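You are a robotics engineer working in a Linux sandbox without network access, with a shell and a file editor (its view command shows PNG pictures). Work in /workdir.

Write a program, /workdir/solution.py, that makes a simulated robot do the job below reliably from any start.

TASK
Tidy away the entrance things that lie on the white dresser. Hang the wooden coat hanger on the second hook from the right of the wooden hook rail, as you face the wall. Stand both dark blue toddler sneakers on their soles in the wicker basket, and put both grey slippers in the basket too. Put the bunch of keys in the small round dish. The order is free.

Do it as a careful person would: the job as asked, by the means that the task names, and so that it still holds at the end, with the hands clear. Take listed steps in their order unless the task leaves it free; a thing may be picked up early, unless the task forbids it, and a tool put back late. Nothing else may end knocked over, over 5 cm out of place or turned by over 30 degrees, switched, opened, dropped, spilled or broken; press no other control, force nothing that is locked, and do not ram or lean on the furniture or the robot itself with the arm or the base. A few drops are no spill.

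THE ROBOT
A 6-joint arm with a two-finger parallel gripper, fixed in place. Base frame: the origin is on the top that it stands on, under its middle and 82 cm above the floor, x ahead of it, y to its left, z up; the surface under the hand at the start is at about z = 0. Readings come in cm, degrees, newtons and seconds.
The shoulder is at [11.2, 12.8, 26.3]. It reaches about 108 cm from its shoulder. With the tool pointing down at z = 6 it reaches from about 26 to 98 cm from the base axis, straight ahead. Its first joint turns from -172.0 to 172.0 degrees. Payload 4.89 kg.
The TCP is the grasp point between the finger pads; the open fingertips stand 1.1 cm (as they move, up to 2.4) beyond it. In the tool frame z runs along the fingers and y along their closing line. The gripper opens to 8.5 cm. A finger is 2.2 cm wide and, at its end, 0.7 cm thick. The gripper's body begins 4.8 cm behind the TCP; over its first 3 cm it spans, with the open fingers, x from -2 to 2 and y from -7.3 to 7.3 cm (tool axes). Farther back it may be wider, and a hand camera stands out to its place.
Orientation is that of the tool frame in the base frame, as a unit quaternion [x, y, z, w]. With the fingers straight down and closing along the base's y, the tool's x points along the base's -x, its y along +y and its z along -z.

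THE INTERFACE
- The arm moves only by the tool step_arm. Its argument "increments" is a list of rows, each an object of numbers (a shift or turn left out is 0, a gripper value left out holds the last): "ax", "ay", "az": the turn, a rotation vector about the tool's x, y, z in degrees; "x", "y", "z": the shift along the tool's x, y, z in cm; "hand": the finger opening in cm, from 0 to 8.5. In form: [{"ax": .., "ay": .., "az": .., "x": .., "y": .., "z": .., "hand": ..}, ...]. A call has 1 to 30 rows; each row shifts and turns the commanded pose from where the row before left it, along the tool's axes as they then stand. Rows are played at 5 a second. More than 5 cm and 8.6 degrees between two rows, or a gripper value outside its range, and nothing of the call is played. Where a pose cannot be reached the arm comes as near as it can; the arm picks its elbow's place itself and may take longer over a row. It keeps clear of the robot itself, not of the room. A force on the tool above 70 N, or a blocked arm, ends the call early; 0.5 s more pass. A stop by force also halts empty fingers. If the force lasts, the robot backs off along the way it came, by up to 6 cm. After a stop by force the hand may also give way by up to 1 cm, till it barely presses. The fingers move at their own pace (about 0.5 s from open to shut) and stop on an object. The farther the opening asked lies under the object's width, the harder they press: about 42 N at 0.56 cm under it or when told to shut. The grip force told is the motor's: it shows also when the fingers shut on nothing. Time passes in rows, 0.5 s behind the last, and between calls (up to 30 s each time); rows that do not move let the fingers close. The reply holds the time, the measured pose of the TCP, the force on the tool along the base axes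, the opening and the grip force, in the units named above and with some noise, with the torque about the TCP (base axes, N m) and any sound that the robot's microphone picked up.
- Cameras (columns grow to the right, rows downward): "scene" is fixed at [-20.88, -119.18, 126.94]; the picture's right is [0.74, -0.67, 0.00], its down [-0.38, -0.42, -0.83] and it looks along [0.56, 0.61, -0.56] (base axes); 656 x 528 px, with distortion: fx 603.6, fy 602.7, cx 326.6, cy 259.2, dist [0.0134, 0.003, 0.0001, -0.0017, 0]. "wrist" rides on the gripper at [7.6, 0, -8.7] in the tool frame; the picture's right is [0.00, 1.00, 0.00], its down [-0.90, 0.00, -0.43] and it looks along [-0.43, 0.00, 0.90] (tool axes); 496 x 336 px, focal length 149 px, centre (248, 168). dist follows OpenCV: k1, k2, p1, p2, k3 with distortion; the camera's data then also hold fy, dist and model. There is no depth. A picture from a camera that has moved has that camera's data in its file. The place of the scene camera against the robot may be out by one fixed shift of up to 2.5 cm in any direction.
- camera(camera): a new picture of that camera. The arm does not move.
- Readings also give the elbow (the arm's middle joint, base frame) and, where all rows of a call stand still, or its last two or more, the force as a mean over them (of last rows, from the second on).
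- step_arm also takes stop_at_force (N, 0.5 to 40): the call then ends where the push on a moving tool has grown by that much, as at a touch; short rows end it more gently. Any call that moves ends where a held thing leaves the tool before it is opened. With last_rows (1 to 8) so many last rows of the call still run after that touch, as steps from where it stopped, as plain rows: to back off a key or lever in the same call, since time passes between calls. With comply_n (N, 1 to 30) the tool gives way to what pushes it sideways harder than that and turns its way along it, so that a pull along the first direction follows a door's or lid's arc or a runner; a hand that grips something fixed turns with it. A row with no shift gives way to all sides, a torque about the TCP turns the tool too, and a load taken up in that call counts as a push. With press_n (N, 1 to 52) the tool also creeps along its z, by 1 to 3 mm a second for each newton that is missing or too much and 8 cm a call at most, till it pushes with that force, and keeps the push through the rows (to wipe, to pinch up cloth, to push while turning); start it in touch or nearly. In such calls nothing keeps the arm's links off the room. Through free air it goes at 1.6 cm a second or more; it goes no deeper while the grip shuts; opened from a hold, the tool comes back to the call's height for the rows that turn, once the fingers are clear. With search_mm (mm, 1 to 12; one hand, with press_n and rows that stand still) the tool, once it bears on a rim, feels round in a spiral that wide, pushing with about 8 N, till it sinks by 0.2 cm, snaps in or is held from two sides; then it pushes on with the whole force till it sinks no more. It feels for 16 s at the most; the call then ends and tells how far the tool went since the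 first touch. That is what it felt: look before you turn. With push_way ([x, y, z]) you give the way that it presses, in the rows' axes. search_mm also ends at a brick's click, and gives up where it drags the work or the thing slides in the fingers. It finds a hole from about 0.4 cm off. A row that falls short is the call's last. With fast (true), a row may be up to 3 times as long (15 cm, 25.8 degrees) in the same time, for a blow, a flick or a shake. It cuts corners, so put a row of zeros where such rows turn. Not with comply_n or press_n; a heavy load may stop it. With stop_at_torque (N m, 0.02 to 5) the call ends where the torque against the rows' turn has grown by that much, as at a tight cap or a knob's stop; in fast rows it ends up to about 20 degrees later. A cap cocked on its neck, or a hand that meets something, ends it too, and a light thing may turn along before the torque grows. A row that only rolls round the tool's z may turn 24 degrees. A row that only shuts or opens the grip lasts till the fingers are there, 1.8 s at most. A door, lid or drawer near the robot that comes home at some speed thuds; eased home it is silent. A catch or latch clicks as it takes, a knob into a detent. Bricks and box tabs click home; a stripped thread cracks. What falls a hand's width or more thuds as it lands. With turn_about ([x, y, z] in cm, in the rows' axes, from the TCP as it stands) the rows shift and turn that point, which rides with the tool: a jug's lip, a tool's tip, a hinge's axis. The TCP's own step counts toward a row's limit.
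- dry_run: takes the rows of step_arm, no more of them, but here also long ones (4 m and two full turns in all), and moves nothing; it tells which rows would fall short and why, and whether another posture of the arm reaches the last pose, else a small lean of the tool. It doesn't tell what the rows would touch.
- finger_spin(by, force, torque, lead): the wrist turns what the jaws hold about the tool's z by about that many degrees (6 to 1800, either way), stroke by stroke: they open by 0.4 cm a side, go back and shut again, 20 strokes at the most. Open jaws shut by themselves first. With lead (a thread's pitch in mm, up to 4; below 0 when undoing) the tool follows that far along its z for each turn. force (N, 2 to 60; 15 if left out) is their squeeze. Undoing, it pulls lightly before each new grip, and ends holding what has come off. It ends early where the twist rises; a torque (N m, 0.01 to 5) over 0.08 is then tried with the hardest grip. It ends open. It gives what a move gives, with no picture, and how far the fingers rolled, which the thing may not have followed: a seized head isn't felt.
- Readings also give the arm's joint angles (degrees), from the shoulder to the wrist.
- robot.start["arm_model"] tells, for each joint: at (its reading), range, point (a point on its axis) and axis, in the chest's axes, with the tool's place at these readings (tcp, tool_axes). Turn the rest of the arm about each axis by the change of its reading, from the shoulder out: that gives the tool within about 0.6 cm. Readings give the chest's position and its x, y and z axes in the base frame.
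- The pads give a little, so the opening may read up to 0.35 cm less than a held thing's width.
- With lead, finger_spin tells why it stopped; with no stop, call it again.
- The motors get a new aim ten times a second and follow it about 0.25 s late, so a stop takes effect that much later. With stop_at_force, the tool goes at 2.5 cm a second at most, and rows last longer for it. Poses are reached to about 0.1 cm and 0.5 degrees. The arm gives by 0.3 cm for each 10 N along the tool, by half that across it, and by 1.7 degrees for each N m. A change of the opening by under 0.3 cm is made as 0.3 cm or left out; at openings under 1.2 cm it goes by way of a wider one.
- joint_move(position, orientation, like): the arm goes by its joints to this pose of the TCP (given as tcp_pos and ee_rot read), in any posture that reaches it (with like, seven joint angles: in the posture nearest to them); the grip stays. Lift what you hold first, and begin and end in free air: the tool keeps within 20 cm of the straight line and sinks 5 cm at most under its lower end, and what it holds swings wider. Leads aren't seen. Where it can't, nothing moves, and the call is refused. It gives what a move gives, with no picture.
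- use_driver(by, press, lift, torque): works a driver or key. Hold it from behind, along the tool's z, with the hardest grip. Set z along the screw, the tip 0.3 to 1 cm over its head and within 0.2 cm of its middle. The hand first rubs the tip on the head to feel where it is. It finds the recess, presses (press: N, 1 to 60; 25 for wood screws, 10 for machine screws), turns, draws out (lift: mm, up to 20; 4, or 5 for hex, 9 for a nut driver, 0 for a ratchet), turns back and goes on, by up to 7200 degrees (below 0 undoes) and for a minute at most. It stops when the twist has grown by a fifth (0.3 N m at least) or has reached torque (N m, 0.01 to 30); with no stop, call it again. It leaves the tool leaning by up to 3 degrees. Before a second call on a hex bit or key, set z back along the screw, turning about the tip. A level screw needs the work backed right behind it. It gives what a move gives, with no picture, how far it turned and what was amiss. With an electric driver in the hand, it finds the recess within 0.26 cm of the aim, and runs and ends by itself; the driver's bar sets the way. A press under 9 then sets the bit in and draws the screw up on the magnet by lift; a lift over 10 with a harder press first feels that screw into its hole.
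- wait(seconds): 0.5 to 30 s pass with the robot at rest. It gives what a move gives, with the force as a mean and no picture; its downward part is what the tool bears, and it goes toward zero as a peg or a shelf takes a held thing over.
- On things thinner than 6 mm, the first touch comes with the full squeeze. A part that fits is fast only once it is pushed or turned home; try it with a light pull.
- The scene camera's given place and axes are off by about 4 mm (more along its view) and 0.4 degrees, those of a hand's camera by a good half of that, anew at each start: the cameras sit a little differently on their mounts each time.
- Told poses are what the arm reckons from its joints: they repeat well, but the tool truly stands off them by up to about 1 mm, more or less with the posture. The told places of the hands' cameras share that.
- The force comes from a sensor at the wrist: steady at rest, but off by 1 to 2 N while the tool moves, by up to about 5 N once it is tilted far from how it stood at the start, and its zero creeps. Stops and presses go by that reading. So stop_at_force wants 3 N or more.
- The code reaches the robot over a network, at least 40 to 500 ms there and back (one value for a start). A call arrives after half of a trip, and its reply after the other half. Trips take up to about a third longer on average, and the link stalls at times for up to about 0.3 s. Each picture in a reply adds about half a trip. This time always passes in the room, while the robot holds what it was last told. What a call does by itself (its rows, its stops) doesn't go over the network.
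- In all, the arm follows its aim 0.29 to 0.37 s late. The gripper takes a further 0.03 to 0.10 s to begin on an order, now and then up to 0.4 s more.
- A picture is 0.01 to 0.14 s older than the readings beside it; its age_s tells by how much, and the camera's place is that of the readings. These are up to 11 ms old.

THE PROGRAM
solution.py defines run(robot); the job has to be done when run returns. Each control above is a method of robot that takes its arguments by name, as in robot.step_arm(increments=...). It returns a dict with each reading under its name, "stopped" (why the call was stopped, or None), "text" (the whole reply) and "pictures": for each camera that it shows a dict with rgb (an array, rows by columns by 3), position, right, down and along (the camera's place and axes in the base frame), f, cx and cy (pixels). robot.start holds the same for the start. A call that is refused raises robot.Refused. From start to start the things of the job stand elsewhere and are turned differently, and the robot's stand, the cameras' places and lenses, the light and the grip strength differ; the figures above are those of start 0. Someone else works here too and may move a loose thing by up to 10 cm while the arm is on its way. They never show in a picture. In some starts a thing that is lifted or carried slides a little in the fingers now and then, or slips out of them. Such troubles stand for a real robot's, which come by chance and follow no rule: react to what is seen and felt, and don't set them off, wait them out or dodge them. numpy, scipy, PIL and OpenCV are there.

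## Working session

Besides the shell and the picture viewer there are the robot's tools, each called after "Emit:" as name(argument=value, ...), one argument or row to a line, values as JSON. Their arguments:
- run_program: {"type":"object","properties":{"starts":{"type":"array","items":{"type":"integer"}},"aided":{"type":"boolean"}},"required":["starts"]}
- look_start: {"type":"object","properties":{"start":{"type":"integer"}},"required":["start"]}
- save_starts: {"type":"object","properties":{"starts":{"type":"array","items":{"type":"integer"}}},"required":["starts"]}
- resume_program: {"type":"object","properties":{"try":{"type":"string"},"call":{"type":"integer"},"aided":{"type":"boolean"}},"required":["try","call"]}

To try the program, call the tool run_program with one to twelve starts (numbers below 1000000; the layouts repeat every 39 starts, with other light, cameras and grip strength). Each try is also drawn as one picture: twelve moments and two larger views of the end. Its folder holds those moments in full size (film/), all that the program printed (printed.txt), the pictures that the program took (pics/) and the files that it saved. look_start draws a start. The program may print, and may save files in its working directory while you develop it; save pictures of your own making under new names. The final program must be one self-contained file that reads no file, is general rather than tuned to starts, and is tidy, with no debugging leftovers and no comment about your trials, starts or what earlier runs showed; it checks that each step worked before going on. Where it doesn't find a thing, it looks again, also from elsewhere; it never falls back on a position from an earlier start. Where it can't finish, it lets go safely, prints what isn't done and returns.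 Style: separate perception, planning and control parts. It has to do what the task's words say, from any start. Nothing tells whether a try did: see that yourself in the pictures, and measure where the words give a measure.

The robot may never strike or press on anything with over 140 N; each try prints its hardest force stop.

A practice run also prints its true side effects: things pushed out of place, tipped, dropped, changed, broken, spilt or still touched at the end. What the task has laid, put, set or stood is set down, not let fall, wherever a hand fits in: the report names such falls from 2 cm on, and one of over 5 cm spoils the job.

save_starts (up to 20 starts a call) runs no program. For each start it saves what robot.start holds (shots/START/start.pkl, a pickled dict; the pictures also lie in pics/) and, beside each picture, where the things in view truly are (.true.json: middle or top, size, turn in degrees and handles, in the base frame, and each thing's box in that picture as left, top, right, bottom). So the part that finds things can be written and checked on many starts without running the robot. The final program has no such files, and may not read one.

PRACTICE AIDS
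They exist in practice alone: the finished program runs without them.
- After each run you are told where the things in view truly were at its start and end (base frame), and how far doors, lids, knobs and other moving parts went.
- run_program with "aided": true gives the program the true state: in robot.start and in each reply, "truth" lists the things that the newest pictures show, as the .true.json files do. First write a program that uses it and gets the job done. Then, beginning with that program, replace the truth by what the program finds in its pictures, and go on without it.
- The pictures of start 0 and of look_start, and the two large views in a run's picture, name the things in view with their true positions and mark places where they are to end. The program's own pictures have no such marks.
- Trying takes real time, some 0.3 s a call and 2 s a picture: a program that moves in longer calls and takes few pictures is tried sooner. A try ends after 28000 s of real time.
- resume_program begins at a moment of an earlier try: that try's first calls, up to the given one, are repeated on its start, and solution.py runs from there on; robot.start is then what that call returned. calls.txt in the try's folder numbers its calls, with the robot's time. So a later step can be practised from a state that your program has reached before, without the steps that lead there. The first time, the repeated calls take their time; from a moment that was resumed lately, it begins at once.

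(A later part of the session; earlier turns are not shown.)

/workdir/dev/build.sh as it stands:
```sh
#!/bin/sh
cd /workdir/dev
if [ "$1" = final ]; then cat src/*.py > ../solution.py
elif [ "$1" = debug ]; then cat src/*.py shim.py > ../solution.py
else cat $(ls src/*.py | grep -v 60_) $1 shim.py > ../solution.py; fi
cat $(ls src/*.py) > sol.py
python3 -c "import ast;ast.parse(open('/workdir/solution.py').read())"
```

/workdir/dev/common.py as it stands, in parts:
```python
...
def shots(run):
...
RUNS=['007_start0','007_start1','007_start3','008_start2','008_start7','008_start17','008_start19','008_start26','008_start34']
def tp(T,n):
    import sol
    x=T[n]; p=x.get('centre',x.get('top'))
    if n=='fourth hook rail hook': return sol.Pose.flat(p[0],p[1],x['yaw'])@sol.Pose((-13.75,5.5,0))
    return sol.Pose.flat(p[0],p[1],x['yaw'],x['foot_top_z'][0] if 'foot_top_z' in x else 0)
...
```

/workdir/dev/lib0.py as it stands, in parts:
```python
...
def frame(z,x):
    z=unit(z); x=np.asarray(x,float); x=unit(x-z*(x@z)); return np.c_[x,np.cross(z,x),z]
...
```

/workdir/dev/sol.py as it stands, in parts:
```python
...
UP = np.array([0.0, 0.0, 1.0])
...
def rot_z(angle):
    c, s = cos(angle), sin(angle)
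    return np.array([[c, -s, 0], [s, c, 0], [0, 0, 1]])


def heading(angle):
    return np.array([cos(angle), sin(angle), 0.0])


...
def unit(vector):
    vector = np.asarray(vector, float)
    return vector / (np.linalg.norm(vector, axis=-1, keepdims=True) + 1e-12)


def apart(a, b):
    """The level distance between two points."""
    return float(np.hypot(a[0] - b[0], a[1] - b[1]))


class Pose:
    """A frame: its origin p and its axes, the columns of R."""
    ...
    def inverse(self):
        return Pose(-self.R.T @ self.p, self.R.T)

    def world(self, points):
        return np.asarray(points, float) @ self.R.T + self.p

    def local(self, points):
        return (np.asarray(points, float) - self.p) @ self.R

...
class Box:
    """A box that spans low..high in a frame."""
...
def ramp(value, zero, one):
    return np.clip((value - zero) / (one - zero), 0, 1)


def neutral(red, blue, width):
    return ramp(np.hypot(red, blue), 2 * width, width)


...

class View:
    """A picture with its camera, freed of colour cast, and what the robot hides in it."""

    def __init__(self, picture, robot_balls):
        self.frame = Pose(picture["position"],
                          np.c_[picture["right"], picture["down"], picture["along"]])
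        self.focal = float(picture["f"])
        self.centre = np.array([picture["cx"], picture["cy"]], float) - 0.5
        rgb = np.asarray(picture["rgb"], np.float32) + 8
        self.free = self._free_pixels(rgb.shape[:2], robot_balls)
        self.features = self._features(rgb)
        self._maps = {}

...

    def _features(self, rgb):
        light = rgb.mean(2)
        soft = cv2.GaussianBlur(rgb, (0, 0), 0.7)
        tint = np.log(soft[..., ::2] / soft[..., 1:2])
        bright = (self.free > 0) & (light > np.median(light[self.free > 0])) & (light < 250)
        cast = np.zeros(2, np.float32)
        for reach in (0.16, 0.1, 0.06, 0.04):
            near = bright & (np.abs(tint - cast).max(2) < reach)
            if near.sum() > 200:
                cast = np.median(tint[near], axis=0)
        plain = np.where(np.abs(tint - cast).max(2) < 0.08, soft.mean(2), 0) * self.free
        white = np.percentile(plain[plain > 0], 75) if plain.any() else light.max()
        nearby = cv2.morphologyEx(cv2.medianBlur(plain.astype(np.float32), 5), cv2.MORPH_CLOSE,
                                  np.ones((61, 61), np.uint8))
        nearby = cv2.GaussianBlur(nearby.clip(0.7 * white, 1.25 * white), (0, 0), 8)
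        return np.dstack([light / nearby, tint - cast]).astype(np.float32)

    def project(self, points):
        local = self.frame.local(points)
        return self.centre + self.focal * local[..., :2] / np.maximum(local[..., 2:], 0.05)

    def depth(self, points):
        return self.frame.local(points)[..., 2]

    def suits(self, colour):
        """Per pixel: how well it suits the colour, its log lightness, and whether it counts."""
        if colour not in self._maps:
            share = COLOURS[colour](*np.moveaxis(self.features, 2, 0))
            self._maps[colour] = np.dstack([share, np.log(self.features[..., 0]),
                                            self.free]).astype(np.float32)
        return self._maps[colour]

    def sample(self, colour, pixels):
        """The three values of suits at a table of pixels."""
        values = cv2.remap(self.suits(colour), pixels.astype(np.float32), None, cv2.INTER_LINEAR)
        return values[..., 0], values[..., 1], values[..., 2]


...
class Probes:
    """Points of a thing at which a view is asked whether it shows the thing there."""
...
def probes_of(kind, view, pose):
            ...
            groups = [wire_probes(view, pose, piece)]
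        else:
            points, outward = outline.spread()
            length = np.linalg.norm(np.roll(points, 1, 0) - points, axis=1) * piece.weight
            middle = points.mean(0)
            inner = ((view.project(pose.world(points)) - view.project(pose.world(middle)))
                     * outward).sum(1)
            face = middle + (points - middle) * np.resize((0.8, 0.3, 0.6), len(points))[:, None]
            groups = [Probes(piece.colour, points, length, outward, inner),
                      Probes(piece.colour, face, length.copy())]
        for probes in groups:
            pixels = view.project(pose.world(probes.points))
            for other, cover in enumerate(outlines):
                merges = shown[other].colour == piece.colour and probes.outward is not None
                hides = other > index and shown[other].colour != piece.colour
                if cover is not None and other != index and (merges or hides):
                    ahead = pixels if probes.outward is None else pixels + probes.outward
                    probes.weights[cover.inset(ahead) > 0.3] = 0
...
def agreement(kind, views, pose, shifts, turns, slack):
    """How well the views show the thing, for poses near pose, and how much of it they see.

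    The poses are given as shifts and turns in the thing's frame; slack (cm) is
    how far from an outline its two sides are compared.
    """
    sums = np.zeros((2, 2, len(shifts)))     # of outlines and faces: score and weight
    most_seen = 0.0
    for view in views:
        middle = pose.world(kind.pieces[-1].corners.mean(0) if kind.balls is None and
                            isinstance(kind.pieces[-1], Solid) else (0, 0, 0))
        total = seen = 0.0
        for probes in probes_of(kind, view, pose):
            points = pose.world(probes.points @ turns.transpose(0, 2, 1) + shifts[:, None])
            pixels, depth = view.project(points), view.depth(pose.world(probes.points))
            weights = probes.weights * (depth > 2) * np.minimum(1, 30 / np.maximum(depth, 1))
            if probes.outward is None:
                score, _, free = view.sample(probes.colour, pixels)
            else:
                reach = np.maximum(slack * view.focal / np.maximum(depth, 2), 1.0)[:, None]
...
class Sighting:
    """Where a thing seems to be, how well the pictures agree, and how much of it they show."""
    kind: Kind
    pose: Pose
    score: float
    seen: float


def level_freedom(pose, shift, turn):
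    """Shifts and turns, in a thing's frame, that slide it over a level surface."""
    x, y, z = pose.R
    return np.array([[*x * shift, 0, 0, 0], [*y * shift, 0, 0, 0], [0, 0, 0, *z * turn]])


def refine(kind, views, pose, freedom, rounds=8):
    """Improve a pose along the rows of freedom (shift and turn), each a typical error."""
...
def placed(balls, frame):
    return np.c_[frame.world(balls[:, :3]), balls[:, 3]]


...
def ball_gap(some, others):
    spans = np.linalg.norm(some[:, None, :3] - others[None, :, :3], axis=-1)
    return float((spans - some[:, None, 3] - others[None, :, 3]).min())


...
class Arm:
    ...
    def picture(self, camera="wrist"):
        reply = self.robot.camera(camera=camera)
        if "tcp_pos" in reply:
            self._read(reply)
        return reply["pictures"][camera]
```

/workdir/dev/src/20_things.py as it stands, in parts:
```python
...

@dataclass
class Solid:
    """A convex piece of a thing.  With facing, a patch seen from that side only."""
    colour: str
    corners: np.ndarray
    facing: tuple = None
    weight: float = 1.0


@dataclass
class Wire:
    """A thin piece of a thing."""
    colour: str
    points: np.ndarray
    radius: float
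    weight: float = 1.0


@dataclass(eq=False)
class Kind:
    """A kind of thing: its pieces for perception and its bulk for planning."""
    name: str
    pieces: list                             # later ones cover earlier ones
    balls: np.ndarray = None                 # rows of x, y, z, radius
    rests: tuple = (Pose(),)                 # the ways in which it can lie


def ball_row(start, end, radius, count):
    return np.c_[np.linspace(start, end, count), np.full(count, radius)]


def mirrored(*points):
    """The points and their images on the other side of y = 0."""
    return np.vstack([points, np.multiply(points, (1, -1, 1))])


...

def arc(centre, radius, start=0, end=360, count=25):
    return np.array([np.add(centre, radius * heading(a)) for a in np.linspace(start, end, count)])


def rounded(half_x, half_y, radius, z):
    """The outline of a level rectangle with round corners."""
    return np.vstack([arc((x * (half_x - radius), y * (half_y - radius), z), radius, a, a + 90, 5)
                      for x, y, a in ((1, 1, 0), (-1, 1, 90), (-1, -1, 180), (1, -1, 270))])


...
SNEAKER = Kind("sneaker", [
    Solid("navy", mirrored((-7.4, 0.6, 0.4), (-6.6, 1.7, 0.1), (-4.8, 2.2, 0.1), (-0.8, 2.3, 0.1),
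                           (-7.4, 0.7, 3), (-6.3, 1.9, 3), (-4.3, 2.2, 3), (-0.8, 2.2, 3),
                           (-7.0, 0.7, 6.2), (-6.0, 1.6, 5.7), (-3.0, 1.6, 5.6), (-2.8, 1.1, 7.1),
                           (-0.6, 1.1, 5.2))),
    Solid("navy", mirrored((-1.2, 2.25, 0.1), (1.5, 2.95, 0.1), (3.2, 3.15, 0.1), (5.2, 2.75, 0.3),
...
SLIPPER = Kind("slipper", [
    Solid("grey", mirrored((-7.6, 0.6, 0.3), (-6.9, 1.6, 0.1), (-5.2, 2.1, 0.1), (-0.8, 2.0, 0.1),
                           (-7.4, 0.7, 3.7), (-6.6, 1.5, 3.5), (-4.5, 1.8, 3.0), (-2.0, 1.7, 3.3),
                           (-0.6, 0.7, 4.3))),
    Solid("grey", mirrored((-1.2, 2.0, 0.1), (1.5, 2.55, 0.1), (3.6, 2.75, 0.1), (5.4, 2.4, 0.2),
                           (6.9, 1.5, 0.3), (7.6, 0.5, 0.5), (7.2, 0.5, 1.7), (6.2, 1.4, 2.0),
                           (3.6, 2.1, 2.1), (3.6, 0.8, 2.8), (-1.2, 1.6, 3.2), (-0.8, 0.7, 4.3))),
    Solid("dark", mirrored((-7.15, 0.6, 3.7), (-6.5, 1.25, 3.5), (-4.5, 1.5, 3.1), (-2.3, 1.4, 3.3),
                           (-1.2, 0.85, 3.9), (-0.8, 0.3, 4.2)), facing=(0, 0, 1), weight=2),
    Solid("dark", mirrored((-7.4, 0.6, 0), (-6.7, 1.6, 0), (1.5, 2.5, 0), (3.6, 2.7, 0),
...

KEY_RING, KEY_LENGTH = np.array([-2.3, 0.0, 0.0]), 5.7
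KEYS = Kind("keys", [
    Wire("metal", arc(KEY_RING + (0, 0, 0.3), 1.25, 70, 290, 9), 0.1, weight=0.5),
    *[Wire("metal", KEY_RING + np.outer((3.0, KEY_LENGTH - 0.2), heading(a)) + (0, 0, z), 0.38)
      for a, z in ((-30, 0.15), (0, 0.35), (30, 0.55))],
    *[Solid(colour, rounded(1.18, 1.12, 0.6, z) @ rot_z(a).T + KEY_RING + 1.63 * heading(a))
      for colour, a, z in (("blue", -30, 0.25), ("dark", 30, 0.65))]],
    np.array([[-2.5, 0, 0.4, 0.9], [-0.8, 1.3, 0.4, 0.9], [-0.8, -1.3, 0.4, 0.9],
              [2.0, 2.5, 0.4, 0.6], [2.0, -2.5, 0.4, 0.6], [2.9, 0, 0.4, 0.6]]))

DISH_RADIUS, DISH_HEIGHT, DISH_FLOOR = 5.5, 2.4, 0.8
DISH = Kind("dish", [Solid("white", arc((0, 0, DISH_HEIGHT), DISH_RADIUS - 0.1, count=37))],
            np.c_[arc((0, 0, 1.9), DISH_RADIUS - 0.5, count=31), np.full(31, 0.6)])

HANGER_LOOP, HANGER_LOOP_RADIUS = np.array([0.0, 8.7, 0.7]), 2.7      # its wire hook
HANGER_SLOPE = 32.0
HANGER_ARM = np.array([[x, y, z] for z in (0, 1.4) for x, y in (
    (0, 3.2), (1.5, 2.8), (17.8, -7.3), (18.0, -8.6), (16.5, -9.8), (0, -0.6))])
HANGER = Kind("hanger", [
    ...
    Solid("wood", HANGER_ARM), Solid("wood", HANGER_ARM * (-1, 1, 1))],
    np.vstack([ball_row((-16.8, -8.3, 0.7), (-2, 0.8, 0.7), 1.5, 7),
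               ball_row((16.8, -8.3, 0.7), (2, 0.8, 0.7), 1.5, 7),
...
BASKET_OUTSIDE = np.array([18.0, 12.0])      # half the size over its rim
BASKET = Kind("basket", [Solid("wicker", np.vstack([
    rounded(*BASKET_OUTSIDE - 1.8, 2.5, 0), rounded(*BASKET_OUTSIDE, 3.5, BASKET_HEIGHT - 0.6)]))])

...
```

View /workdir/out/a.png

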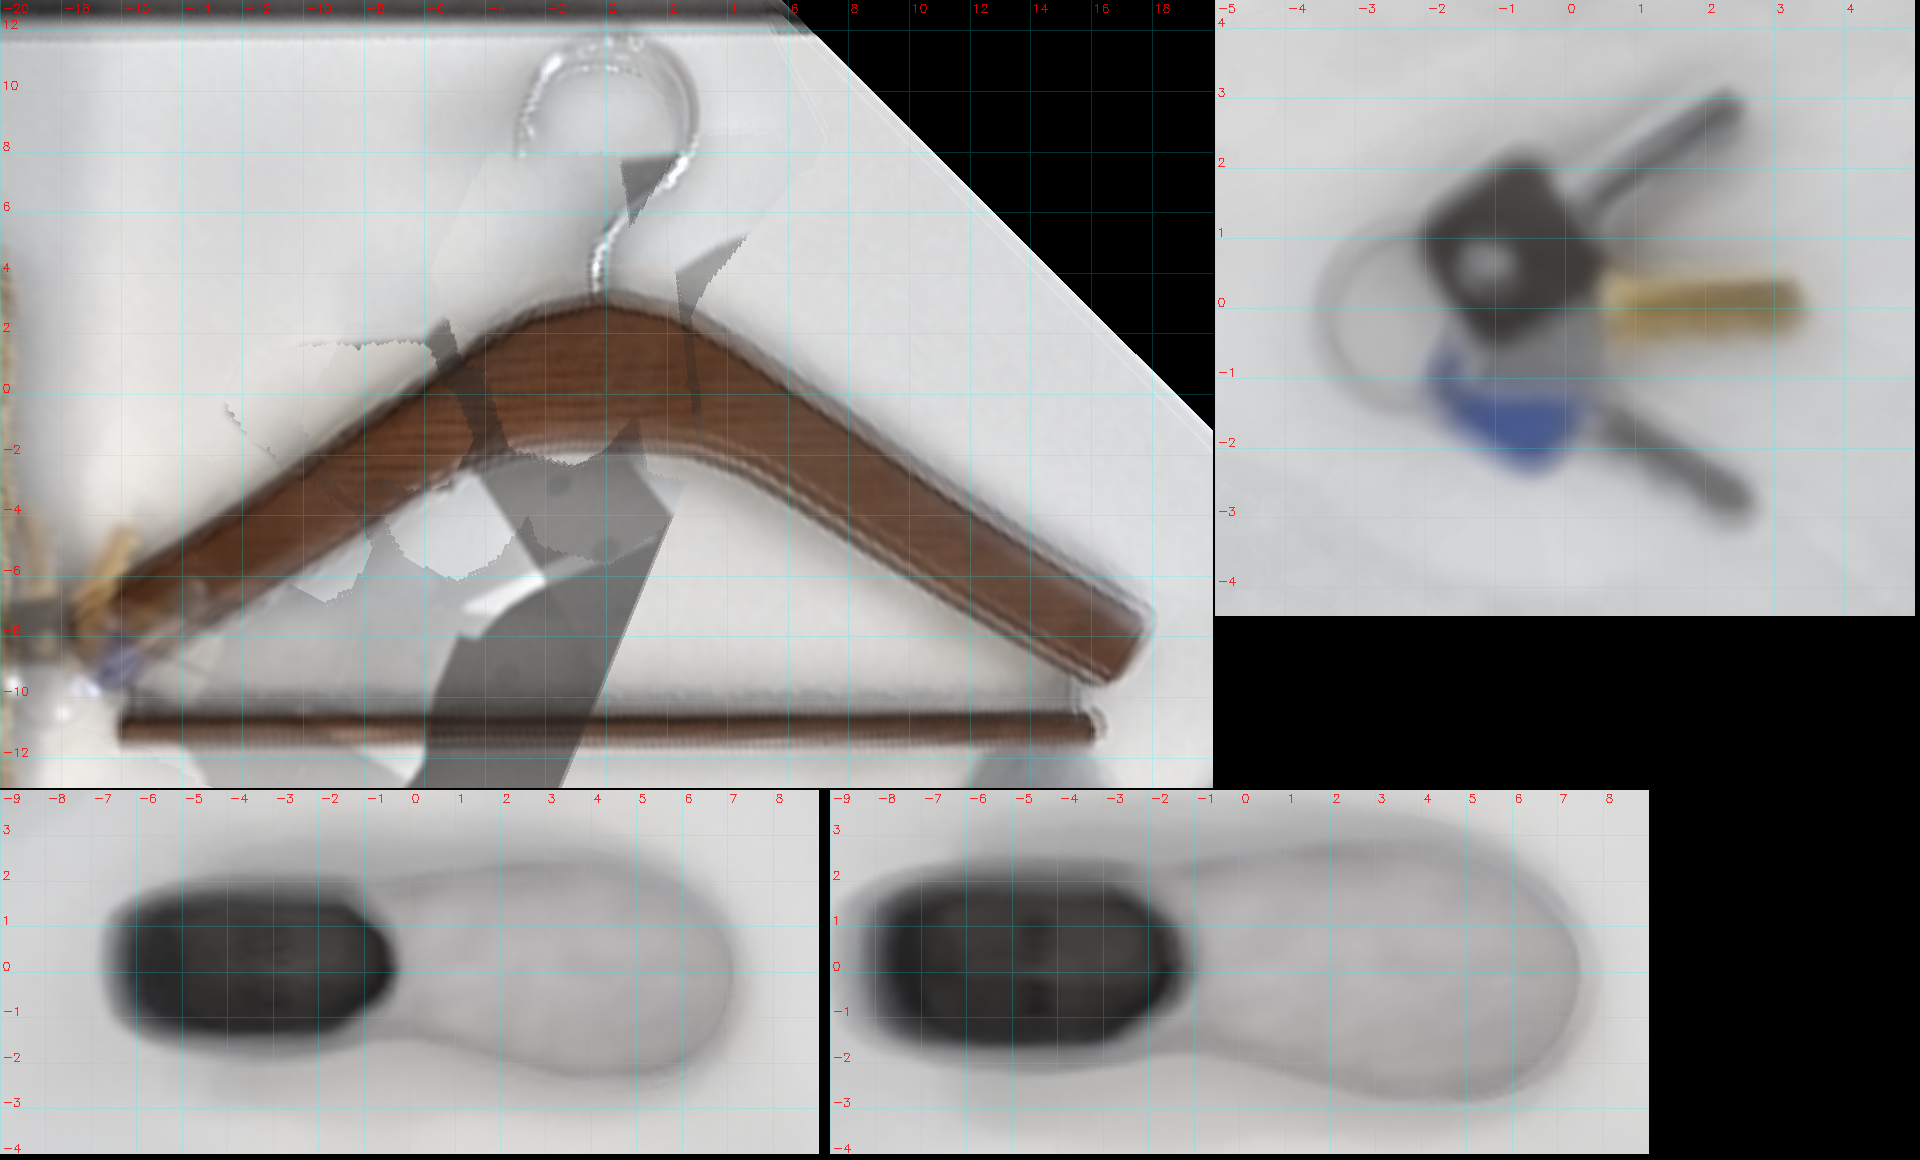

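```bash
cd /workdir/dev; python3 - <<'E'
s=open('src/20_things.py').read()
a=s.index('KEY_RING, KEY_LENGTH'); b=s.index('    np.array([[-2.5, 0, 0.4')
s=s[:a]+'''KEY_RING, KEY_LENGTH = np.array([-2.3, 0.0, 0.0]), 5.7
KEYS = Kind("keys", [
    Wire("metal", arc(KEY_RING + (0, 0, 0.3), 1.25, 80, 280, 9), 0.1, weight=0.4),
    *[Wire(colour, KEY_RING + np.outer((3.0, KEY_LENGTH), heading(a)) + (0, 0, z), 0.38)
      for colour, a, z in (("metal", -30, 0.15), ("brass", 0, 0.35), ("metal", 30, 0.55))],
    *[Solid(colour, rounded(1.15, 1.12, 0.4, z) @ rot_z(a).T + KEY_RING + 1.75 * heading(a),
            weight=weight)
      for colour, a, z, weight in (("blue", -30, 0.25, 1), ("any", 0, 0.45, 0), ("dark", 30, 0.65, 1))]],
'''+s[b:]
a=s.index('HANGER_ARM = '); b=s.index('    np.vstack([ball_row((-16.8')
s=s[:a]+'''HANGER_ARM = slab((2.6, 2.6), (4.6, 1.5), (17.9, -7.3), (16.6, -9.7), (2.6, -1.85))
HANGER = Kind("hanger", [
    Wire("metal", np.vstack([[0, 3.2, 0.7], [0, 5.0, 0.7],
                             arc(HANGER_LOOP, HANGER_LOOP_RADIUS, -55, 195, 12)]), 0.17, weight=0.5),
    Wire("wood", np.array([[-16.1, -11.05, 0.7], [16.1, -11.05, 0.7]]), 0.48, weight=0.6),
    Solid("wood", HANGER_ARM), Solid("wood", HANGER_ARM * (-1, 1, 1)),
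    Solid("wood", slab((0, 3.1), (3, 2.4), (3, -1.85), (-3, -1.85), (-3, 2.4)))],
'''+s[b:]
s=s.replace('''def arc(''','''def slab(*outline, thickness=1.4):
    return np.array([[x, y, z] for z in (0, thickness) for x, y in outline], float)


def arc(''')
s=s.replace('''mirrored((-7.15, 0.6, 3.7), (-6.5, 1.25, 3.5), (-4.5, 1.5, 3.1), (-2.3, 1.4, 3.3),
                           (-1.2, 0.85, 3.9), (-0.8, 0.3, 4.2))''','''mirrored((-6.6, 0.6, 3.7), (-6.0, 1.25, 3.5), (-4.3, 1.55, 3.1), (-2.0, 1.5, 3.3),
                           (-0.9, 0.9, 3.9), (-0.3, 0.3, 4.3))''')
open('src/20_things.py','w').write(s)
s=open('src/30_perception.py').read()
s=s.replace('''    "wicker"''','''    "brass": lambda light, red, blue: ramp(red - blue, 0.05, 0.3),
    "wicker"''')
s=s.replace('''        middle = pose.world(kind.pieces[-1].corners.mean(0) if kind.balls is None and
                            isinstance(kind.pieces[-1], Solid) else (0, 0, 0))
''','')
s+='''

def seen_from_above(views, colour, points):
    """The mean of how well the views suit a colour at a table of points."""
    total, count = 0.0, 0.02
    for view in views:
        suits, _, free = view.sample(colour, view.project(points))
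        weight = free * np.maximum(unit(view.frame.p - points)[..., 2], 0) ** 4
        weight = weight * (view.depth(points) > 2)
        total, count = total + suits * weight, count + weight
    return (total / count).astype(np.float32)


def footprints(kind, pose, cell):
    """Per colour of a thing: its mean height, its weight, and its mask from above."""
    shapes = [(piece, pose.world(piece.corners if isinstance(piece, Solid) else piece.points))
              for piece in kind.pieces
              if getattr(piece, "facing", None) is None or (pose.R @ piece.facing)[2] > 0.5]
    half = int(max(np.abs(points[:, :2]).max() for _, points in shapes) / cell) + 4
    masks, heights, weights = {}, {}, {}
    for piece, points in shapes:
        mask = np.zeros((2 * half + 1,) * 2, np.uint8)
        cells = np.round(16 * (points[:, :2] / cell + half)).astype(np.int32)
        if isinstance(piece, Solid):
            cv2.fillConvexPoly(mask, cv2.convexHull(cells), 1, shift=4)
        else:
            cv2.polylines(mask, [cells], False, 1, shift=4)
        masks = {colour: other & ~mask for colour, other in masks.items()} | {
            piece.colour: masks.get(piece.colour, 0) | mask}
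        heights[piece.colour], weights[piece.colour] = points[:, 2].mean(), piece.weight
    return [(colour, heights[colour], weights[colour], mask)
            for colour, mask in masks.items() if weights[colour] and mask.any()]


def proposals(kind, views, area, rest, cell, count):
    """Rough poses at which a thing, resting in one way, may lie on the floor of an area."""
    grid = np.stack(np.meshgrid(np.arange(area.low[0], area.high[0], cell),
                                np.arange(area.low[1], area.high[1], cell), area.low[2]), -1)[:, :, 0]
    yaws = np.arange(0, 360, 12)
    layers, scores = {}, []
    for yaw in yaws:
        score = 0
        for colour, height, weight, mask in footprints(kind, Pose(R=rot_z(yaw)) @ rest, cell):
            if colour not in layers:
                layers[colour] = seen_from_above(views, colour, area.frame.world(grid + height * UP))
            ring = ndimage.binary_dilation(mask, iterations=3) & (mask == 0)
            kernel = (mask / mask.sum() - ring / ring.sum()).astype(np.float32)
            score = score + weight * cv2.filter2D(layers[colour], -1, kernel,
                                                  borderType=cv2.BORDER_REPLICATE)
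        scores.append(score)
    scores = np.array(scores)
    peaks = np.argwhere((scores == ndimage.maximum_filter(scores, (7, 5, 5), mode="wrap"))
                        & (scores > 0.05))
    peaks = peaks[np.argsort(-scores[tuple(peaks.T)])][:count]
    return [area.frame @ Pose(grid[row, column], rot_z(yaws[turn])) @ rest
            for turn, row, column in peaks]


def search(kind, views, area, rests=None, count=8):
    """Sightings of a kind of thing in an area, the best first and none on top of another."""
    cell = 0.4 if kind is KEYS else 1.5 if kind is BASKET else 0.8
    rough = [refine(kind, views, pose, level_freedom(pose, 1.3 * cell, 8), rounds=3)
             for rest in rests or kind.rests[:1]
             for pose in proposals(kind, views, area, rest, cell, count)]
    found = []
    for sighting in sorted(rough, key=lambda s: -s.score)[:count // 2 + 1]:
        pose = sighting.pose
        found.append(refine(kind, views, pose, level_freedom(pose, 0.6 * cell, 4), rounds=5))
    found.sort(key=lambda s: -s.score)
    return [s for i, s in enumerate(found)
            if all(apart(s.pose.p, other.pose.p) > 4 for other in found[:i])]
'''
open('src/30_perception.py','w').write(s)
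E
./build.sh final; cat > t5.py <<'E'
from common import *; import sol,time,sys
from sol import *
K={'sneaker':(SNEAKER,['left toddler sneaker','right toddler sneaker']),'slipper':(SLIPPER,['left kids slipper','right kids slipper']),'keys':(KEYS,['bunch of keys']),'dish':(DISH,['key dish']),'hanger':(HANGER,['wooden hanger']),'basket':(BASKET,['basket'])}
for k in sys.argv[1:]:
  kind,names=K[k]
  for r in RUNS:
    S=[c for c in shots(r) if c['cam']=='wrist']
    C=[c for c in S if 'survey' in c['tag']] if k!='basket' else S[:3]
    T={}
    for c in S[:8]: T.update(c['T'])
    wall=tp(T,'fourth hook rail hook'); t=time.time()
    area=Box(wall,(-40,-78,0),(80,0,0)) if k!='basket' else Box(Pose(),(-110,-110,0),(110,110,0))
    F=search(kind,[view(c) for c in C],area); out=''
    for f in F:
        n=min(names,key=lambda n:apart(tp(T,n).p,f.pose.p)); e=tp(T,n).inverse()@f.pose
        out+=' %.2f(%.1f)'%(f.score,f.seen)+('[%.1f %.1f %.0f]'%(*e.p[:2],e.yaw) if apart(e.p,(0,0))<4 else '@%.0f,%.0f'%tuple(wall.local(f.pose.p)[:2]))
    print(k,r[4:],'%.1fs'%(time.time()-t),out)
E
python3 t5.py sneaker slipper keys dish hanger basket
```

```text
sneaker start0 0.6s  0.52(0.4)@-10,-68 0.47(1.0)[0.2 -0.2 1] 0.42(0.9)[0.0 0.1 -1] 0.32(1.0)@-15,-42
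sneaker start1 0.6s  0.50(1.0)[0.2 0.3 1] 0.41(1.0)[0.0 -0.5 -2]
sneaker start3 0.6s  0.55(1.0)[0.4 0.2 -3] 0.42(1.0)[0.3 -0.1 4] 0.37(1.0)@-3,-49
sneaker start2 0.6s  0.44(0.9)[0.7 0.4 3] 0.40(0.7)@-10,-65 0.38(0.6)@74,-65 0.37(1.0)[0.5 -1.7 30] 0.35(0.3)@-7,-68
sneaker start7 0.6s  0.57(0.4)[-1.5 -0.4 -166] 0.48(0.5)@-23,-66
sneaker start17 0.5s  0.55(1.0)[-0.0 0.0 -1] 0.50(1.0)[-0.2 0.3 -6] 0.37(1.0)@-12,-58
sneaker start19 0.5s  0.55(1.0)[-0.4 -0.1 7] 0.41(1.0)[0.2 0.2 -11] 0.34(1.0)@-9,-56
sneaker start26 0.5s  0.54(1.0)[-0.1 0.1 -2] 0.52(1.0)[-0.1 -0.1 -0] 0.34(1.0)@7,-56
sneaker start34 0.6s  0.55(1.0)[0.1 0.1 -1] 0.52(0.8)[0.1 -0.0 -3] 0.34(1.0)@-5,-41
slipper start0 0.6s  0.55(1.0)[-0.1 0.2 6] 0.50(1.0)[0.4 0.4 -4] 0.40(1.0)@15,-38 0.33(1.0)@0,-64 0.33(1.0)@-12,-55
slipper start1 0.6s  0.60(1.0)[0.2 -0.5 -4] 0.58(1.0)[0.2 0.6 1] 0.53(0.7)@33,-70 0.45(1.0)@14,-44 0.28(1.0)@55,-39
slipper start3 0.6s  0.59(1.0)[0.4 0.6 2] 0.56(1.0)[0.3 0.4 2] 0.47(1.0)@19,-36 0.44(1.0)@30,-50 0.28(1.0)@55,-40
slipper start2 0.6s  0.58(1.0)[0.0 -0.4 0] 0.58(1.0)[0.3 0.2 -0] 0.47(1.0)@27,-50 0.45(1.0)@13,-52 0.33(1.0)@52,-59
slipper start7 0.6s  0.56(1.0)[0.3 -0.4 -0] 0.54(1.0)[0.4 0.0 1] 0.43(1.0)@4,-55 0.42(1.0)@-13,-38 0.37(0.6)@-38,-6
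slipper start17 0.6s  0.67(1.0)[-0.1 -0.3 -2] 0.55(1.0)[0.4 0.0 1] 0.45(1.0)@25,-69 0.41(1.0)@21,-42 0.30(1.0)@55,-39
slipper start19 0.7s  0.57(1.0)[0.3 0.2 0] 0.57(1.0)[0.2 0.1 0] 0.43(1.0)@26,-35 0.42(1.0)@17,-54 0.36(0.7)@-35,-61
slipper start26 0.6s  0.61(1.0)[-0.2 0.0 -3] 0.61(1.0)[0.1 -0.1 1] 0.44(1.0)@-0,-42 0.44(1.0)@28,-51 0.32(1.0)@55,-40
slipper start34 0.6s  0.62(1.0)[0.1 0.1 -1] 0.60(1.0)[0.0 0.2 4] 0.46(1.0)@34,-47 0.42(1.0)@21,-40 0.41(0.8)@-7,-68
keys start0 1.1s  0.49(1.0)[0.5 -0.4 2] 0.37(1.0)@-27,-42 0.36(0.7)@55,-12 0.35(1.0)@-11,-63
keys start1 1.1s  0.45(1.0)[0.5 0.3 3] 0.33(1.0)@-11,-60 0.32(1.0)@-26,-42
keys start3 1.0s  0.55(1.0)[0.4 -0.2 2] 0.35(1.0)@-26,-42 0.29(1.0)@-4,-61
keys start2 1.0s  0.34(1.0)@-9,-63 0.33(1.0)@-25,-43 0.28(1.0)[0.0 0.0 2] 0.28(1.0)@-20,-62
keys start7 1.0s  0.61(1.0)[0.3 -0.0 2] 0.37(1.0)@-26,-43 0.30(1.0)@-29,-59 0.19(1.0)@56,-26 0.15(1.0)@43,-25
keys start17 1.0s  0.52(1.0)[0.2 -0.0 2] 0.32(1.0)@-26,-43 0.32(0.3)@-25,-28 0.24(1.0)@-12,-60
keys start19 1.1s  0.43(1.0)[-0.1 -0.4 -0] 0.35(0.9)@-8,-69 0.33(1.0)@-9,-64 0.32(1.0)@-27,-43
keys start26 1.1s  0.44(1.0)[0.3 -0.2 3] 0.36(1.0)@-26,-43 0.31(1.0)@2,-43 0.21(1.0)@56,-26 0.21(0.9)@56,-13
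keys start34 1.0s  0.45(1.0)[0.0 -0.0 1] 0.40(0.6)@-6,-69 0.32(1.0)@-26,-43 0.31(1.0)@-8,-64 0.12(0.4)@74,-76
dish start0 0.4s  0.39(1.0)@-14,-34
dish start1 0.3s  0.50(0.9)@49,-9
dish start3 0.3s  0.53(0.8)@50,-9
dish start2 0.4s  0.43(1.0)@-41,-30 0.33(0.7)@45,-64
dish start7 0.4s  0.42(1.0)@-15,-33
dish start17 0.4s  0.68(1.0)[-0.2 -0.2 -31] 0.35(0.9)@-15,-34
dish start19 0.4s  0.41(1.0)@-41,-29 0.37(0.9)@-16,-63
dish start26 0.3s  0.51(1.0)@48,-9
dish start34 0.4s  0.38(1.0)@2,-37 0.31(1.0)@-41,-29
hanger start0 0.8s  0.49(1.0)[-0.7 0.2 1] 0.28(1.0)[3.9 0.1 -15] 0.25(1.0)@31,-15
hanger start1 0.8s  0.36(1.0)[-1.0 0.4 -0]
hanger start3 0.8s  0.41(1.0)[1.7 0.1 -0]
hanger start2 0.9s  0.28(1.0)[-1.3 0.1 -1]
hanger start7 0.9s  0.52(1.0)[-0.2 -0.2 -1] 0.28(0.9)@31,-15
hanger start17 1.0s  0.15(0.7)@-39,-38 0.08(1.0)@73,-79 0.06(1.0)@-7,-67 0.04(1.0)@9,-64
hanger start19 0.9s  0.43(1.0)[-0.7 -0.1 -0]
hanger start26 0.9s  0.38(1.0)[1.1 -0.2 -0]
hanger start34 0.8s  0.38(1.0)[-0.2 -0.1 -1] 0.27(1.0)@47,-14 0.23(1.0)@33,-17
basket start0 0.4s  0.70(1.0)[-0.7 0.4 1] 0.36(1.0)@-39,-108 0.31(1.0)@-34,-115
basket start1 0.4s  0.70(1.0)[0.3 0.4 -1] 0.47(1.0)@1,-14
basket start3 0.4s  0.70(1.0)[0.2 0.1 180] 0.47(1.0)@13,-14
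basket start2 0.4s  0.67(1.0)[-0.4 0.4 180] 0.36(1.0)@1,-25 0.31(0.9)@-4,-87
basket start7 0.4s  0.72(1.0)[-0.3 0.3 1] 0.37(0.8)@-53,-103 0.36(0.6)@-58,-125
basket start17 0.5s  0.66(1.0)[0.0 0.2 -0] 0.32(0.8)@-53,-111 0.25(0.9)@-48,-114
basket start19 0.5s  0.70(0.8)[-0.3 0.6 -179] 0.51(1.0)@0,-13 0.46(0.8)@12,-13
basket start26 0.4s  0.70(1.0)[-0.3 0.0 -180] 0.47(1.0)@12,-14
basket start34 0.4s  0.70(1.0)[-0.0 0.2 -180] 0.50(1.0)@1,-14 0.49(1.0)@12,-14
```

```bash
cd /workdir/dev; python3 - <<'E'
s=open('src/30_perception.py').read()
a=s.index('def neutral'); b=s.index('class View')
s=s[:a]+'''@dataclass
class Pixels:
    """What is known of each pixel of a picture."""
    light: np.ndarray            # 1 is as light as the dresser's top nearby
    red: np.ndarray              # the logs of red and of blue over green
    blue: np.ndarray

    def neutral(self, width):
        return ramp(np.hypot(self.red, self.blue), 2 * width, width)

    def contrast(self):
        light = np.log(cv2.GaussianBlur(self.light, (0, 0), 0.6))
        return cv2.morphologyEx(light, cv2.MORPH_GRADIENT, np.ones((3, 3), np.uint8))


COLOURS = {                      # how well a pixel suits each colour, from 0 to 1
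    "any": lambda p: np.ones_like(p.light),
    "white": lambda p: ramp(p.light, 0.5, 0.85) * p.neutral(0.07),
    "grey": lambda p: ramp(p.light, 0.3, 0.45) * ramp(p.light, 1.0, 0.78) * p.neutral(0.07),
    "dark": lambda p: ramp(p.light, 0.55, 0.3) * p.neutral(0.13),
    "black": lambda p: ramp(p.light, 0.5, 0.25) * ramp(p.red, 0.28, 0.12),
    "metal": lambda p: ramp(p.light, 0.95, 0.55),
    "rim": lambda p: ramp(p.contrast(), 0.04, 0.16),
    "navy": lambda p: (ramp(p.light, 0.72, 0.45) * ramp(p.blue, -0.05, 0.08)
                       * ramp(p.red, -0.25, -0.1)),
    "blue": lambda p: ramp(p.blue - p.red, 0.05, 0.3) * ramp(p.blue, 0, 0.1),
    "brass": lambda p: ramp(p.red - p.blue, 0.05, 0.3),
    "wicker": lambda p: (ramp(p.blue, -0.1, -0.27) * ramp(p.red, 0.03, 0.13)
                         * ramp(p.red + p.blue, 0.25, 0.05)),
    "wood": lambda p: (ramp(p.red, 0.07, 0.2) * ramp(p.red, 0.9, 0.65) * ramp(p.blue, 0.02, -0.07)
                       * ramp(p.red + p.blue, -0.15, -0.03)),
}


'''+s[b:]
s=s.replace('''        return np.dstack([light / nearby, tint - cast]).astype(np.float32)''','''        return Pixels(light / nearby, tint[..., 0] - cast[0], tint[..., 1] - cast[1])''')
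s=s.replace('self.features = self._features(rgb)','self.pixels = self._balanced(rgb)').replace('def _features','def _balanced')
s=s.replace('''            share = COLOURS[colour](*np.moveaxis(self.features, 2, 0))
            self._maps[colour] = np.dstack([share, np.log(self.features[..., 0]),
                                            self.free]).astype(np.float32)''','''            layers = COLOURS[colour](self.pixels), np.log(self.pixels.light), self.free
            self._maps[colour] = np.dstack(layers).astype(np.float32)''')
s=s.replace('''            groups = [Probes(piece.colour, points, length, outward, inner),
                      Probes(piece.colour, face, length.copy())]''','''            groups = [Probes(piece.colour, points, length * piece.outlined, outward, inner),
                      Probes(piece.colour, face, length)]''')
s=s.replace('''        heights[piece.colour], weights[piece.colour] = points[:, 2].mean(), piece.weight
    return [(colour, heights[colour], weights[colour], mask)
            for colour, mask in masks.items() if weights[colour] and mask.any()]''','''        looks[piece.colour] = piece, points[:, 2].mean()
    return [(*looks[colour], mask) for colour, mask in masks.items() if mask.any()]''').replace('masks, heights, weights = {}, {}, {}','masks, looks = {}, {}').replace('its mean height, its weight, and its mask','a piece of it, its height, and the mask')
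s=s.replace('''        for colour, height, weight, mask in footprints(kind, Pose(R=rot_z(yaw)) @ rest, cell):
            if colour not in layers:
                layers[colour] = seen_from_above(views, colour, area.frame.world(grid + height * UP))
            ring = ndimage.binary_dilation(mask, iterations=3) & (mask == 0)
            kernel = (mask / mask.sum() - ring / ring.sum()).astype(np.float32)
            score = score + weight * cv2.filter2D(layers[colour], -1, kernel,
                                                  borderType=cv2.BORDER_REPLICATE)''','''        for piece, height, mask in footprints(kind, Pose(R=rot_z(yaw)) @ rest, cell):
            if piece.colour not in layers:
                points = area.frame.world(grid + height * UP)
                layers[piece.colour] = seen_from_above(views, piece.colour, points)
            ring = ndimage.binary_dilation(mask, iterations=3) & (mask == 0)
            kernel = piece.weight * (mask / mask.sum() - piece.outlined * ring / ring.sum())
            score = score + cv2.filter2D(layers[piece.colour], -1, kernel.astype(np.float32),
                                         borderType=cv2.BORDER_REPLICATE)''')
s=s.replace("cell = 0.4 if kind is KEYS else 1.5 if kind is BASKET else 0.8","cell = kind.cell")
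s=s.replace("yaws = np.arange(0, 360, 12)","yaws = np.arange(0, kind.period, 12)")
s=s.replace('''    return [s for i, s in enumerate(found)
            if all(apart(s.pose.p, other.pose.p) > 4 for other in found[:i])]''','''    return distinct(found)''')
s=s.replace('''def search(''','''def distinct(sightings, taken=()):
    """The sightings that run neither into a better one nor into what is taken."""
    kept = []
    for sighting in sorted(sightings, key=lambda s: -s.score):
        if all(ball_gap(sighting.balls, other.balls) > -1.5 for other in [*kept, *taken]):
            kept.append(sighting)
    return kept


def search(''').replace("    found.sort(key=lambda s: -s.score)\n","")
s=s.replace('''    seen: float
''','''    seen: float

    @property
    def balls(self):
        return placed(self.kind.balls, self.pose)
''')
open('src/30_perception.py','w').write(s)
s=open('src/20_things.py').read()
s=s.replace('''    facing: tuple = None
    weight: float = 1.0
''','''    facing: tuple = None
    weight: float = 1.0
    outlined: bool = True                    # whether its edge stands out
''').replace('''    radius: float
    weight: float = 1.0
''','''    radius: float
    weight: float = 1.0
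    outlined = True
    facing = None
''').replace('''    rests: tuple = (Pose(),)                 # the ways in which it can lie
''','''    rests: tuple = (Pose(),)                 # the ways in which it can lie
    cell: float = 0.8                        # how finely it has to be searched for
    period: float = 360.0                    # the turn after which it looks the same
''')
s=s.replace('''KEYS = Kind("keys", [
''','''KEYS = Kind("keys", [
    Solid("white", arc((0, 0, 0), 6), weight=0.8, outlined=False),
''').replace('''[2.9, 0, 0.4, 0.6]]))''','''[2.9, 0, 0.4, 0.6]]),
    cell=0.4)''')
a=s.index('DISH = Kind'); b=s.index('HANGER_LOOP,')
s=s[:a]+'''DISH = Kind("dish", [
    Solid("white", arc((0, 0, DISH_HEIGHT), DISH_RADIUS - 0.2, count=37), weight=0.7),
    Wire("rim", arc((0, 0, DISH_HEIGHT), DISH_RADIUS, count=37), 0.45)],
    np.vstack([np.c_[arc((0, 0, 1.9), DISH_RADIUS - 0.5, count=31), np.full(31, 0.6)],
               [0, 0, -3, 4]]), cell=0.5, period=1.0)

'''+s[b:]
s=s.replace('''BASKET_HEIGHT - 0.6)]))])''','''BASKET_HEIGHT - 0.6)]))],
    ball_row((-7, 0, 6), (7, 0, 6), 11, 3), cell=1.5, period=180.0)''')
open('src/20_things.py','w').write(s)
s=open('src/30_perception.py').read().replace('getattr(piece, "facing", None)','piece.facing')
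open('src/30_perception.py','w').write(s)
E
./build.sh final; python3 t5.py keys dish
cat > tune.py <<'E'
from common import *; import sol,sys,copy
from sol import *
K={'sneaker':(SNEAKER,['left toddler sneaker','right toddler sneaker']),'slipper':(SLIPPER,['left kids slipper','right kids slipper']),'basket':(BASKET,['basket'])}
kind,names=K[sys.argv[1]]; D=[]
for r in RUNS:
    for c in shots(r):
        if c['cam']!='wrist' or c['position'][2]<17: continue
        for n in names:
            if n in c['T'] and c['T'][n].get('tilt',0)<2 and c['T'][n].get('foot_top_z',[0])[0]<.2:
                p=tp(c['T'],n); d=c['position']-p.p
                if np.linalg.norm(d)<(56 if n!='basket' else 70) and d[2]/np.linalg.norm(d)>.6:
                    s,seen=agreement(kind,[view(c)],p,np.zeros((1,3)),np.eye(3)[None],0)
                    if seen>(.9 if n!='basket' else .6): D.append((view(c),p))
print(len(D)); D=D[::max(1,len(D)//55)]
def f(): return np.mean([agreement(kind,[v],p,np.zeros((1,3)),np.eye(3)[None],.25)[0][0] for v,p in D])
pieces=[p for p in kind.pieces if p.weight and (p.facing is None or p.facing[2]>0)]
orig=[p.corners.copy() for p in pieces]
def cost(): return f()-4e-4*sum(((p.corners-o)**2).sum() for p,o in zip(pieces,orig))
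best=cost(); print(best)
for step in (.3,.2,.1):
    for p in pieces:
        n=len(p.corners)//2
        for i in range(n):
            for ax in range(3):
                for sg in (1,-1):
                    old=p.corners.copy(); p.corners[i,ax]+=sg*step; p.corners[i+n]=p.corners[i]*(1,-1,1)
                    c=cost() if p.corners[i,2]>=0 else -9
                    if c>best: best=c; break
                    p.corners=old
    print(best,flush=True)
for p in pieces: print(', '.join(str(tuple(map(float,x))) for x in p.corners[:len(p.corners)//2].round(1)))
E
(python3 tune.py sneaker > /tmp/a.txt &  python3 tune.py slipper > /tmp/b.txt; wait); cat /tmp/a.txt /tmp/b.txt
```

```text
keys start0 1.5s  0.56(1.0)[0.5 -0.4 2] 0.35(1.0)[0.6 1.1 94] 0.32(1.0)[-1.1 0.8 -157] 0.31(1.0)[-0.6 1.5 165] 0.30(1.0)[2.7 -0.9 149]
keys start1 1.5s  0.51(1.0)[0.5 0.3 3] 0.35(1.0)[0.5 1.8 88] 0.33(1.0)[-0.9 2.1 167] 0.33(1.0)[-1.3 1.6 -150] 0.27(1.0)@-14,-59
keys start3 1.5s  0.60(1.0)[0.4 -0.2 2] 0.38(1.0)[0.4 1.4 88] 0.31(1.0)@42,-25 0.29(1.0)@-5,-58 0.28(1.0)@39,-25
keys start2 1.5s  0.40(1.0)[0.0 0.0 2] 0.29(1.0)@-10,-63 0.26(1.0)[-2.3 -1.6 113] 0.26(1.0)[0.5 -1.7 -92]
keys start7 1.4s  0.66(1.0)[0.3 -0.0 2] 0.38(1.0)[-1.1 1.7 175] 0.35(1.0)[-1.7 1.0 -140] 0.30(1.0)@43,-25 0.30(1.0)@46,-25
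keys start17 1.5s  0.59(1.0)[0.2 -0.0 2] 0.33(1.0)[-1.1 1.7 166] 0.32(1.0)[-1.8 1.2 -147] 0.29(1.0)@23,-43 0.27(1.0)[-1.9 -2.0 129]
keys start19 1.4s  0.49(1.0)[-0.2 -0.3 -0] 0.32(1.0)@-9,-64 0.29(1.0)@44,-25 0.29(1.0)@35,-25
keys start26 1.4s  0.52(1.0)[0.3 -0.2 2] 0.34(1.0)@2,-43 0.33(1.0)@2,-40 0.32(1.0)[-0.9 1.6 166] 0.28(1.0)@38,-25
keys start34 1.5s  0.52(1.0)[-0.0 -0.0 1] 0.29(1.0)@44,-25 0.29(1.0)@43,-25 0.28(1.0)@40,-25 0.28(1.0)@46,-25
dish start0 0.5s  0.52(1.0)[-0.5 -0.2 91] 0.42(1.0)@47,-9 0.41(1.0)@-41,-29 0.38(1.0)@42,-21 0.37(0.6)@-2,-68
dish start1 0.4s  0.48(1.0)[-0.2 -0.3 169] 0.44(0.9)@48,-9 0.41(1.0)@43,-21 0.41(1.0)@-40,-29 0.36(1.0)@39,-8
dish start3 0.4s  0.53(1.0)[0.3 -0.3 -37] 0.45(0.8)@50,-9 0.41(1.0)@43,-21 0.39(1.0)@-40,-29 0.37(1.0)@-28,-6
dish start2 0.5s  0.46(0.9)[0.1 -0.2 -23] 0.43(1.0)@42,-22 0.41(1.0)@-41,-29 0.38(0.6)@4,-64 0.38(1.0)@73,-37
dish start7 0.5s  0.44(1.0)@42,-21 0.40(1.0)@-16,-33 0.40(1.0)@-40,-29 0.38(1.0)@74,-40
dish start17 0.5s  0.57(1.0)[-0.1 -0.2 -87] 0.37(1.0)@-41,-48 0.36(0.8)@-43,-34 0.35(0.8)@-16,-34
dish start19 0.4s  0.48(1.0)[-0.0 -0.4 -34] 0.42(1.0)@39,-8 0.41(1.0)@42,-21 0.38(1.0)@-41,-29 0.35(1.0)@-29,-6
dish start26 0.4s  0.50(1.0)[0.2 -0.1 59] 0.46(1.0)@49,-10 0.42(1.0)@42,-22 0.39(1.0)@-16,-35
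dish start34 0.4s  0.49(1.0)[0.2 0.0 93] 0.44(1.0)@42,-21 0.35(1.0)@-22,-17 0.33(1.0)@-41,-29
51
0.44199543988119866
0.4904705879781227
0.5055720693798789
0.5115130073876311
(-7.1, 0.4, 0.4), (-6.3, 1.9, 0.1), (-4.8, 2.0, 0.0), (-0.5, 2.1, 0.1), (-7.2, 0.7, 2.9), (-5.9, 1.6, 2.6), (-4.0, 1.9, 3.0), (-0.7, 2.1, 3.4), (-6.5, 0.4, 5.8), (-5.6, 1.2, 5.4), (-2.5, 1.8, 5.4), (-2.3, 0.8, 7.0), (-0.1, 1.4, 5.2)
(-1.2, 2.0, 0.1), (1.5, 2.7, 0.1), (3.2, 3.2, 0.0), (5.3, 3.0, 0.4), (6.4, 2.0, 0.1), (7.1, 0.8, 0.3), (7.2, 0.8, 2.1), (6.6, 1.5, 2.5), (4.5, 2.2, 2.5), (2.8, 2.8, 2.2), (4.6, 0.9, 3.3), (2.0, 1.2, 3.8), (-0.8, 2.0, 3.5), (-1.2, 1.1, 5.7)
79
0.45689800066483294
0.48777607982283055
0.500907266105209
0.5031774138639317
(-7.5, 0.8, 0.6), (-6.7, 1.6, 0.1), (-5.3, 2.1, 0.6), (-1.1, 1.8, 0.3), (-7.0, 0.5, 3.4), (-6.6, 1.8, 3.2), (-4.5, 2.3, 3.1), (-1.5, 2.0, 3.6), (-0.3, 0.7, 4.1)
(-1.0, 1.7, 0.1), (1.7, 2.6, 0.3), (3.8, 2.9, 0.5), (5.9, 2.5, 0.8), (7.2, 1.6, 0.6), (7.8, 0.5, 0.4), (7.4, 0.6, 1.7), (6.4, 1.7, 2.1), (3.9, 2.6, 2.1), (3.6, 0.8, 2.8), (-0.9, 1.9, 3.7), (-0.6, 0.8, 4.3)
(-6.5, 0.6, 3.2), (-6.2, 1.2, 3.2), (-4.4, 1.6, 2.8), (-2.0, 1.4, 3.0), (-1.0, 0.9, 4.2), (0.0, 0.3, 4.4)
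```

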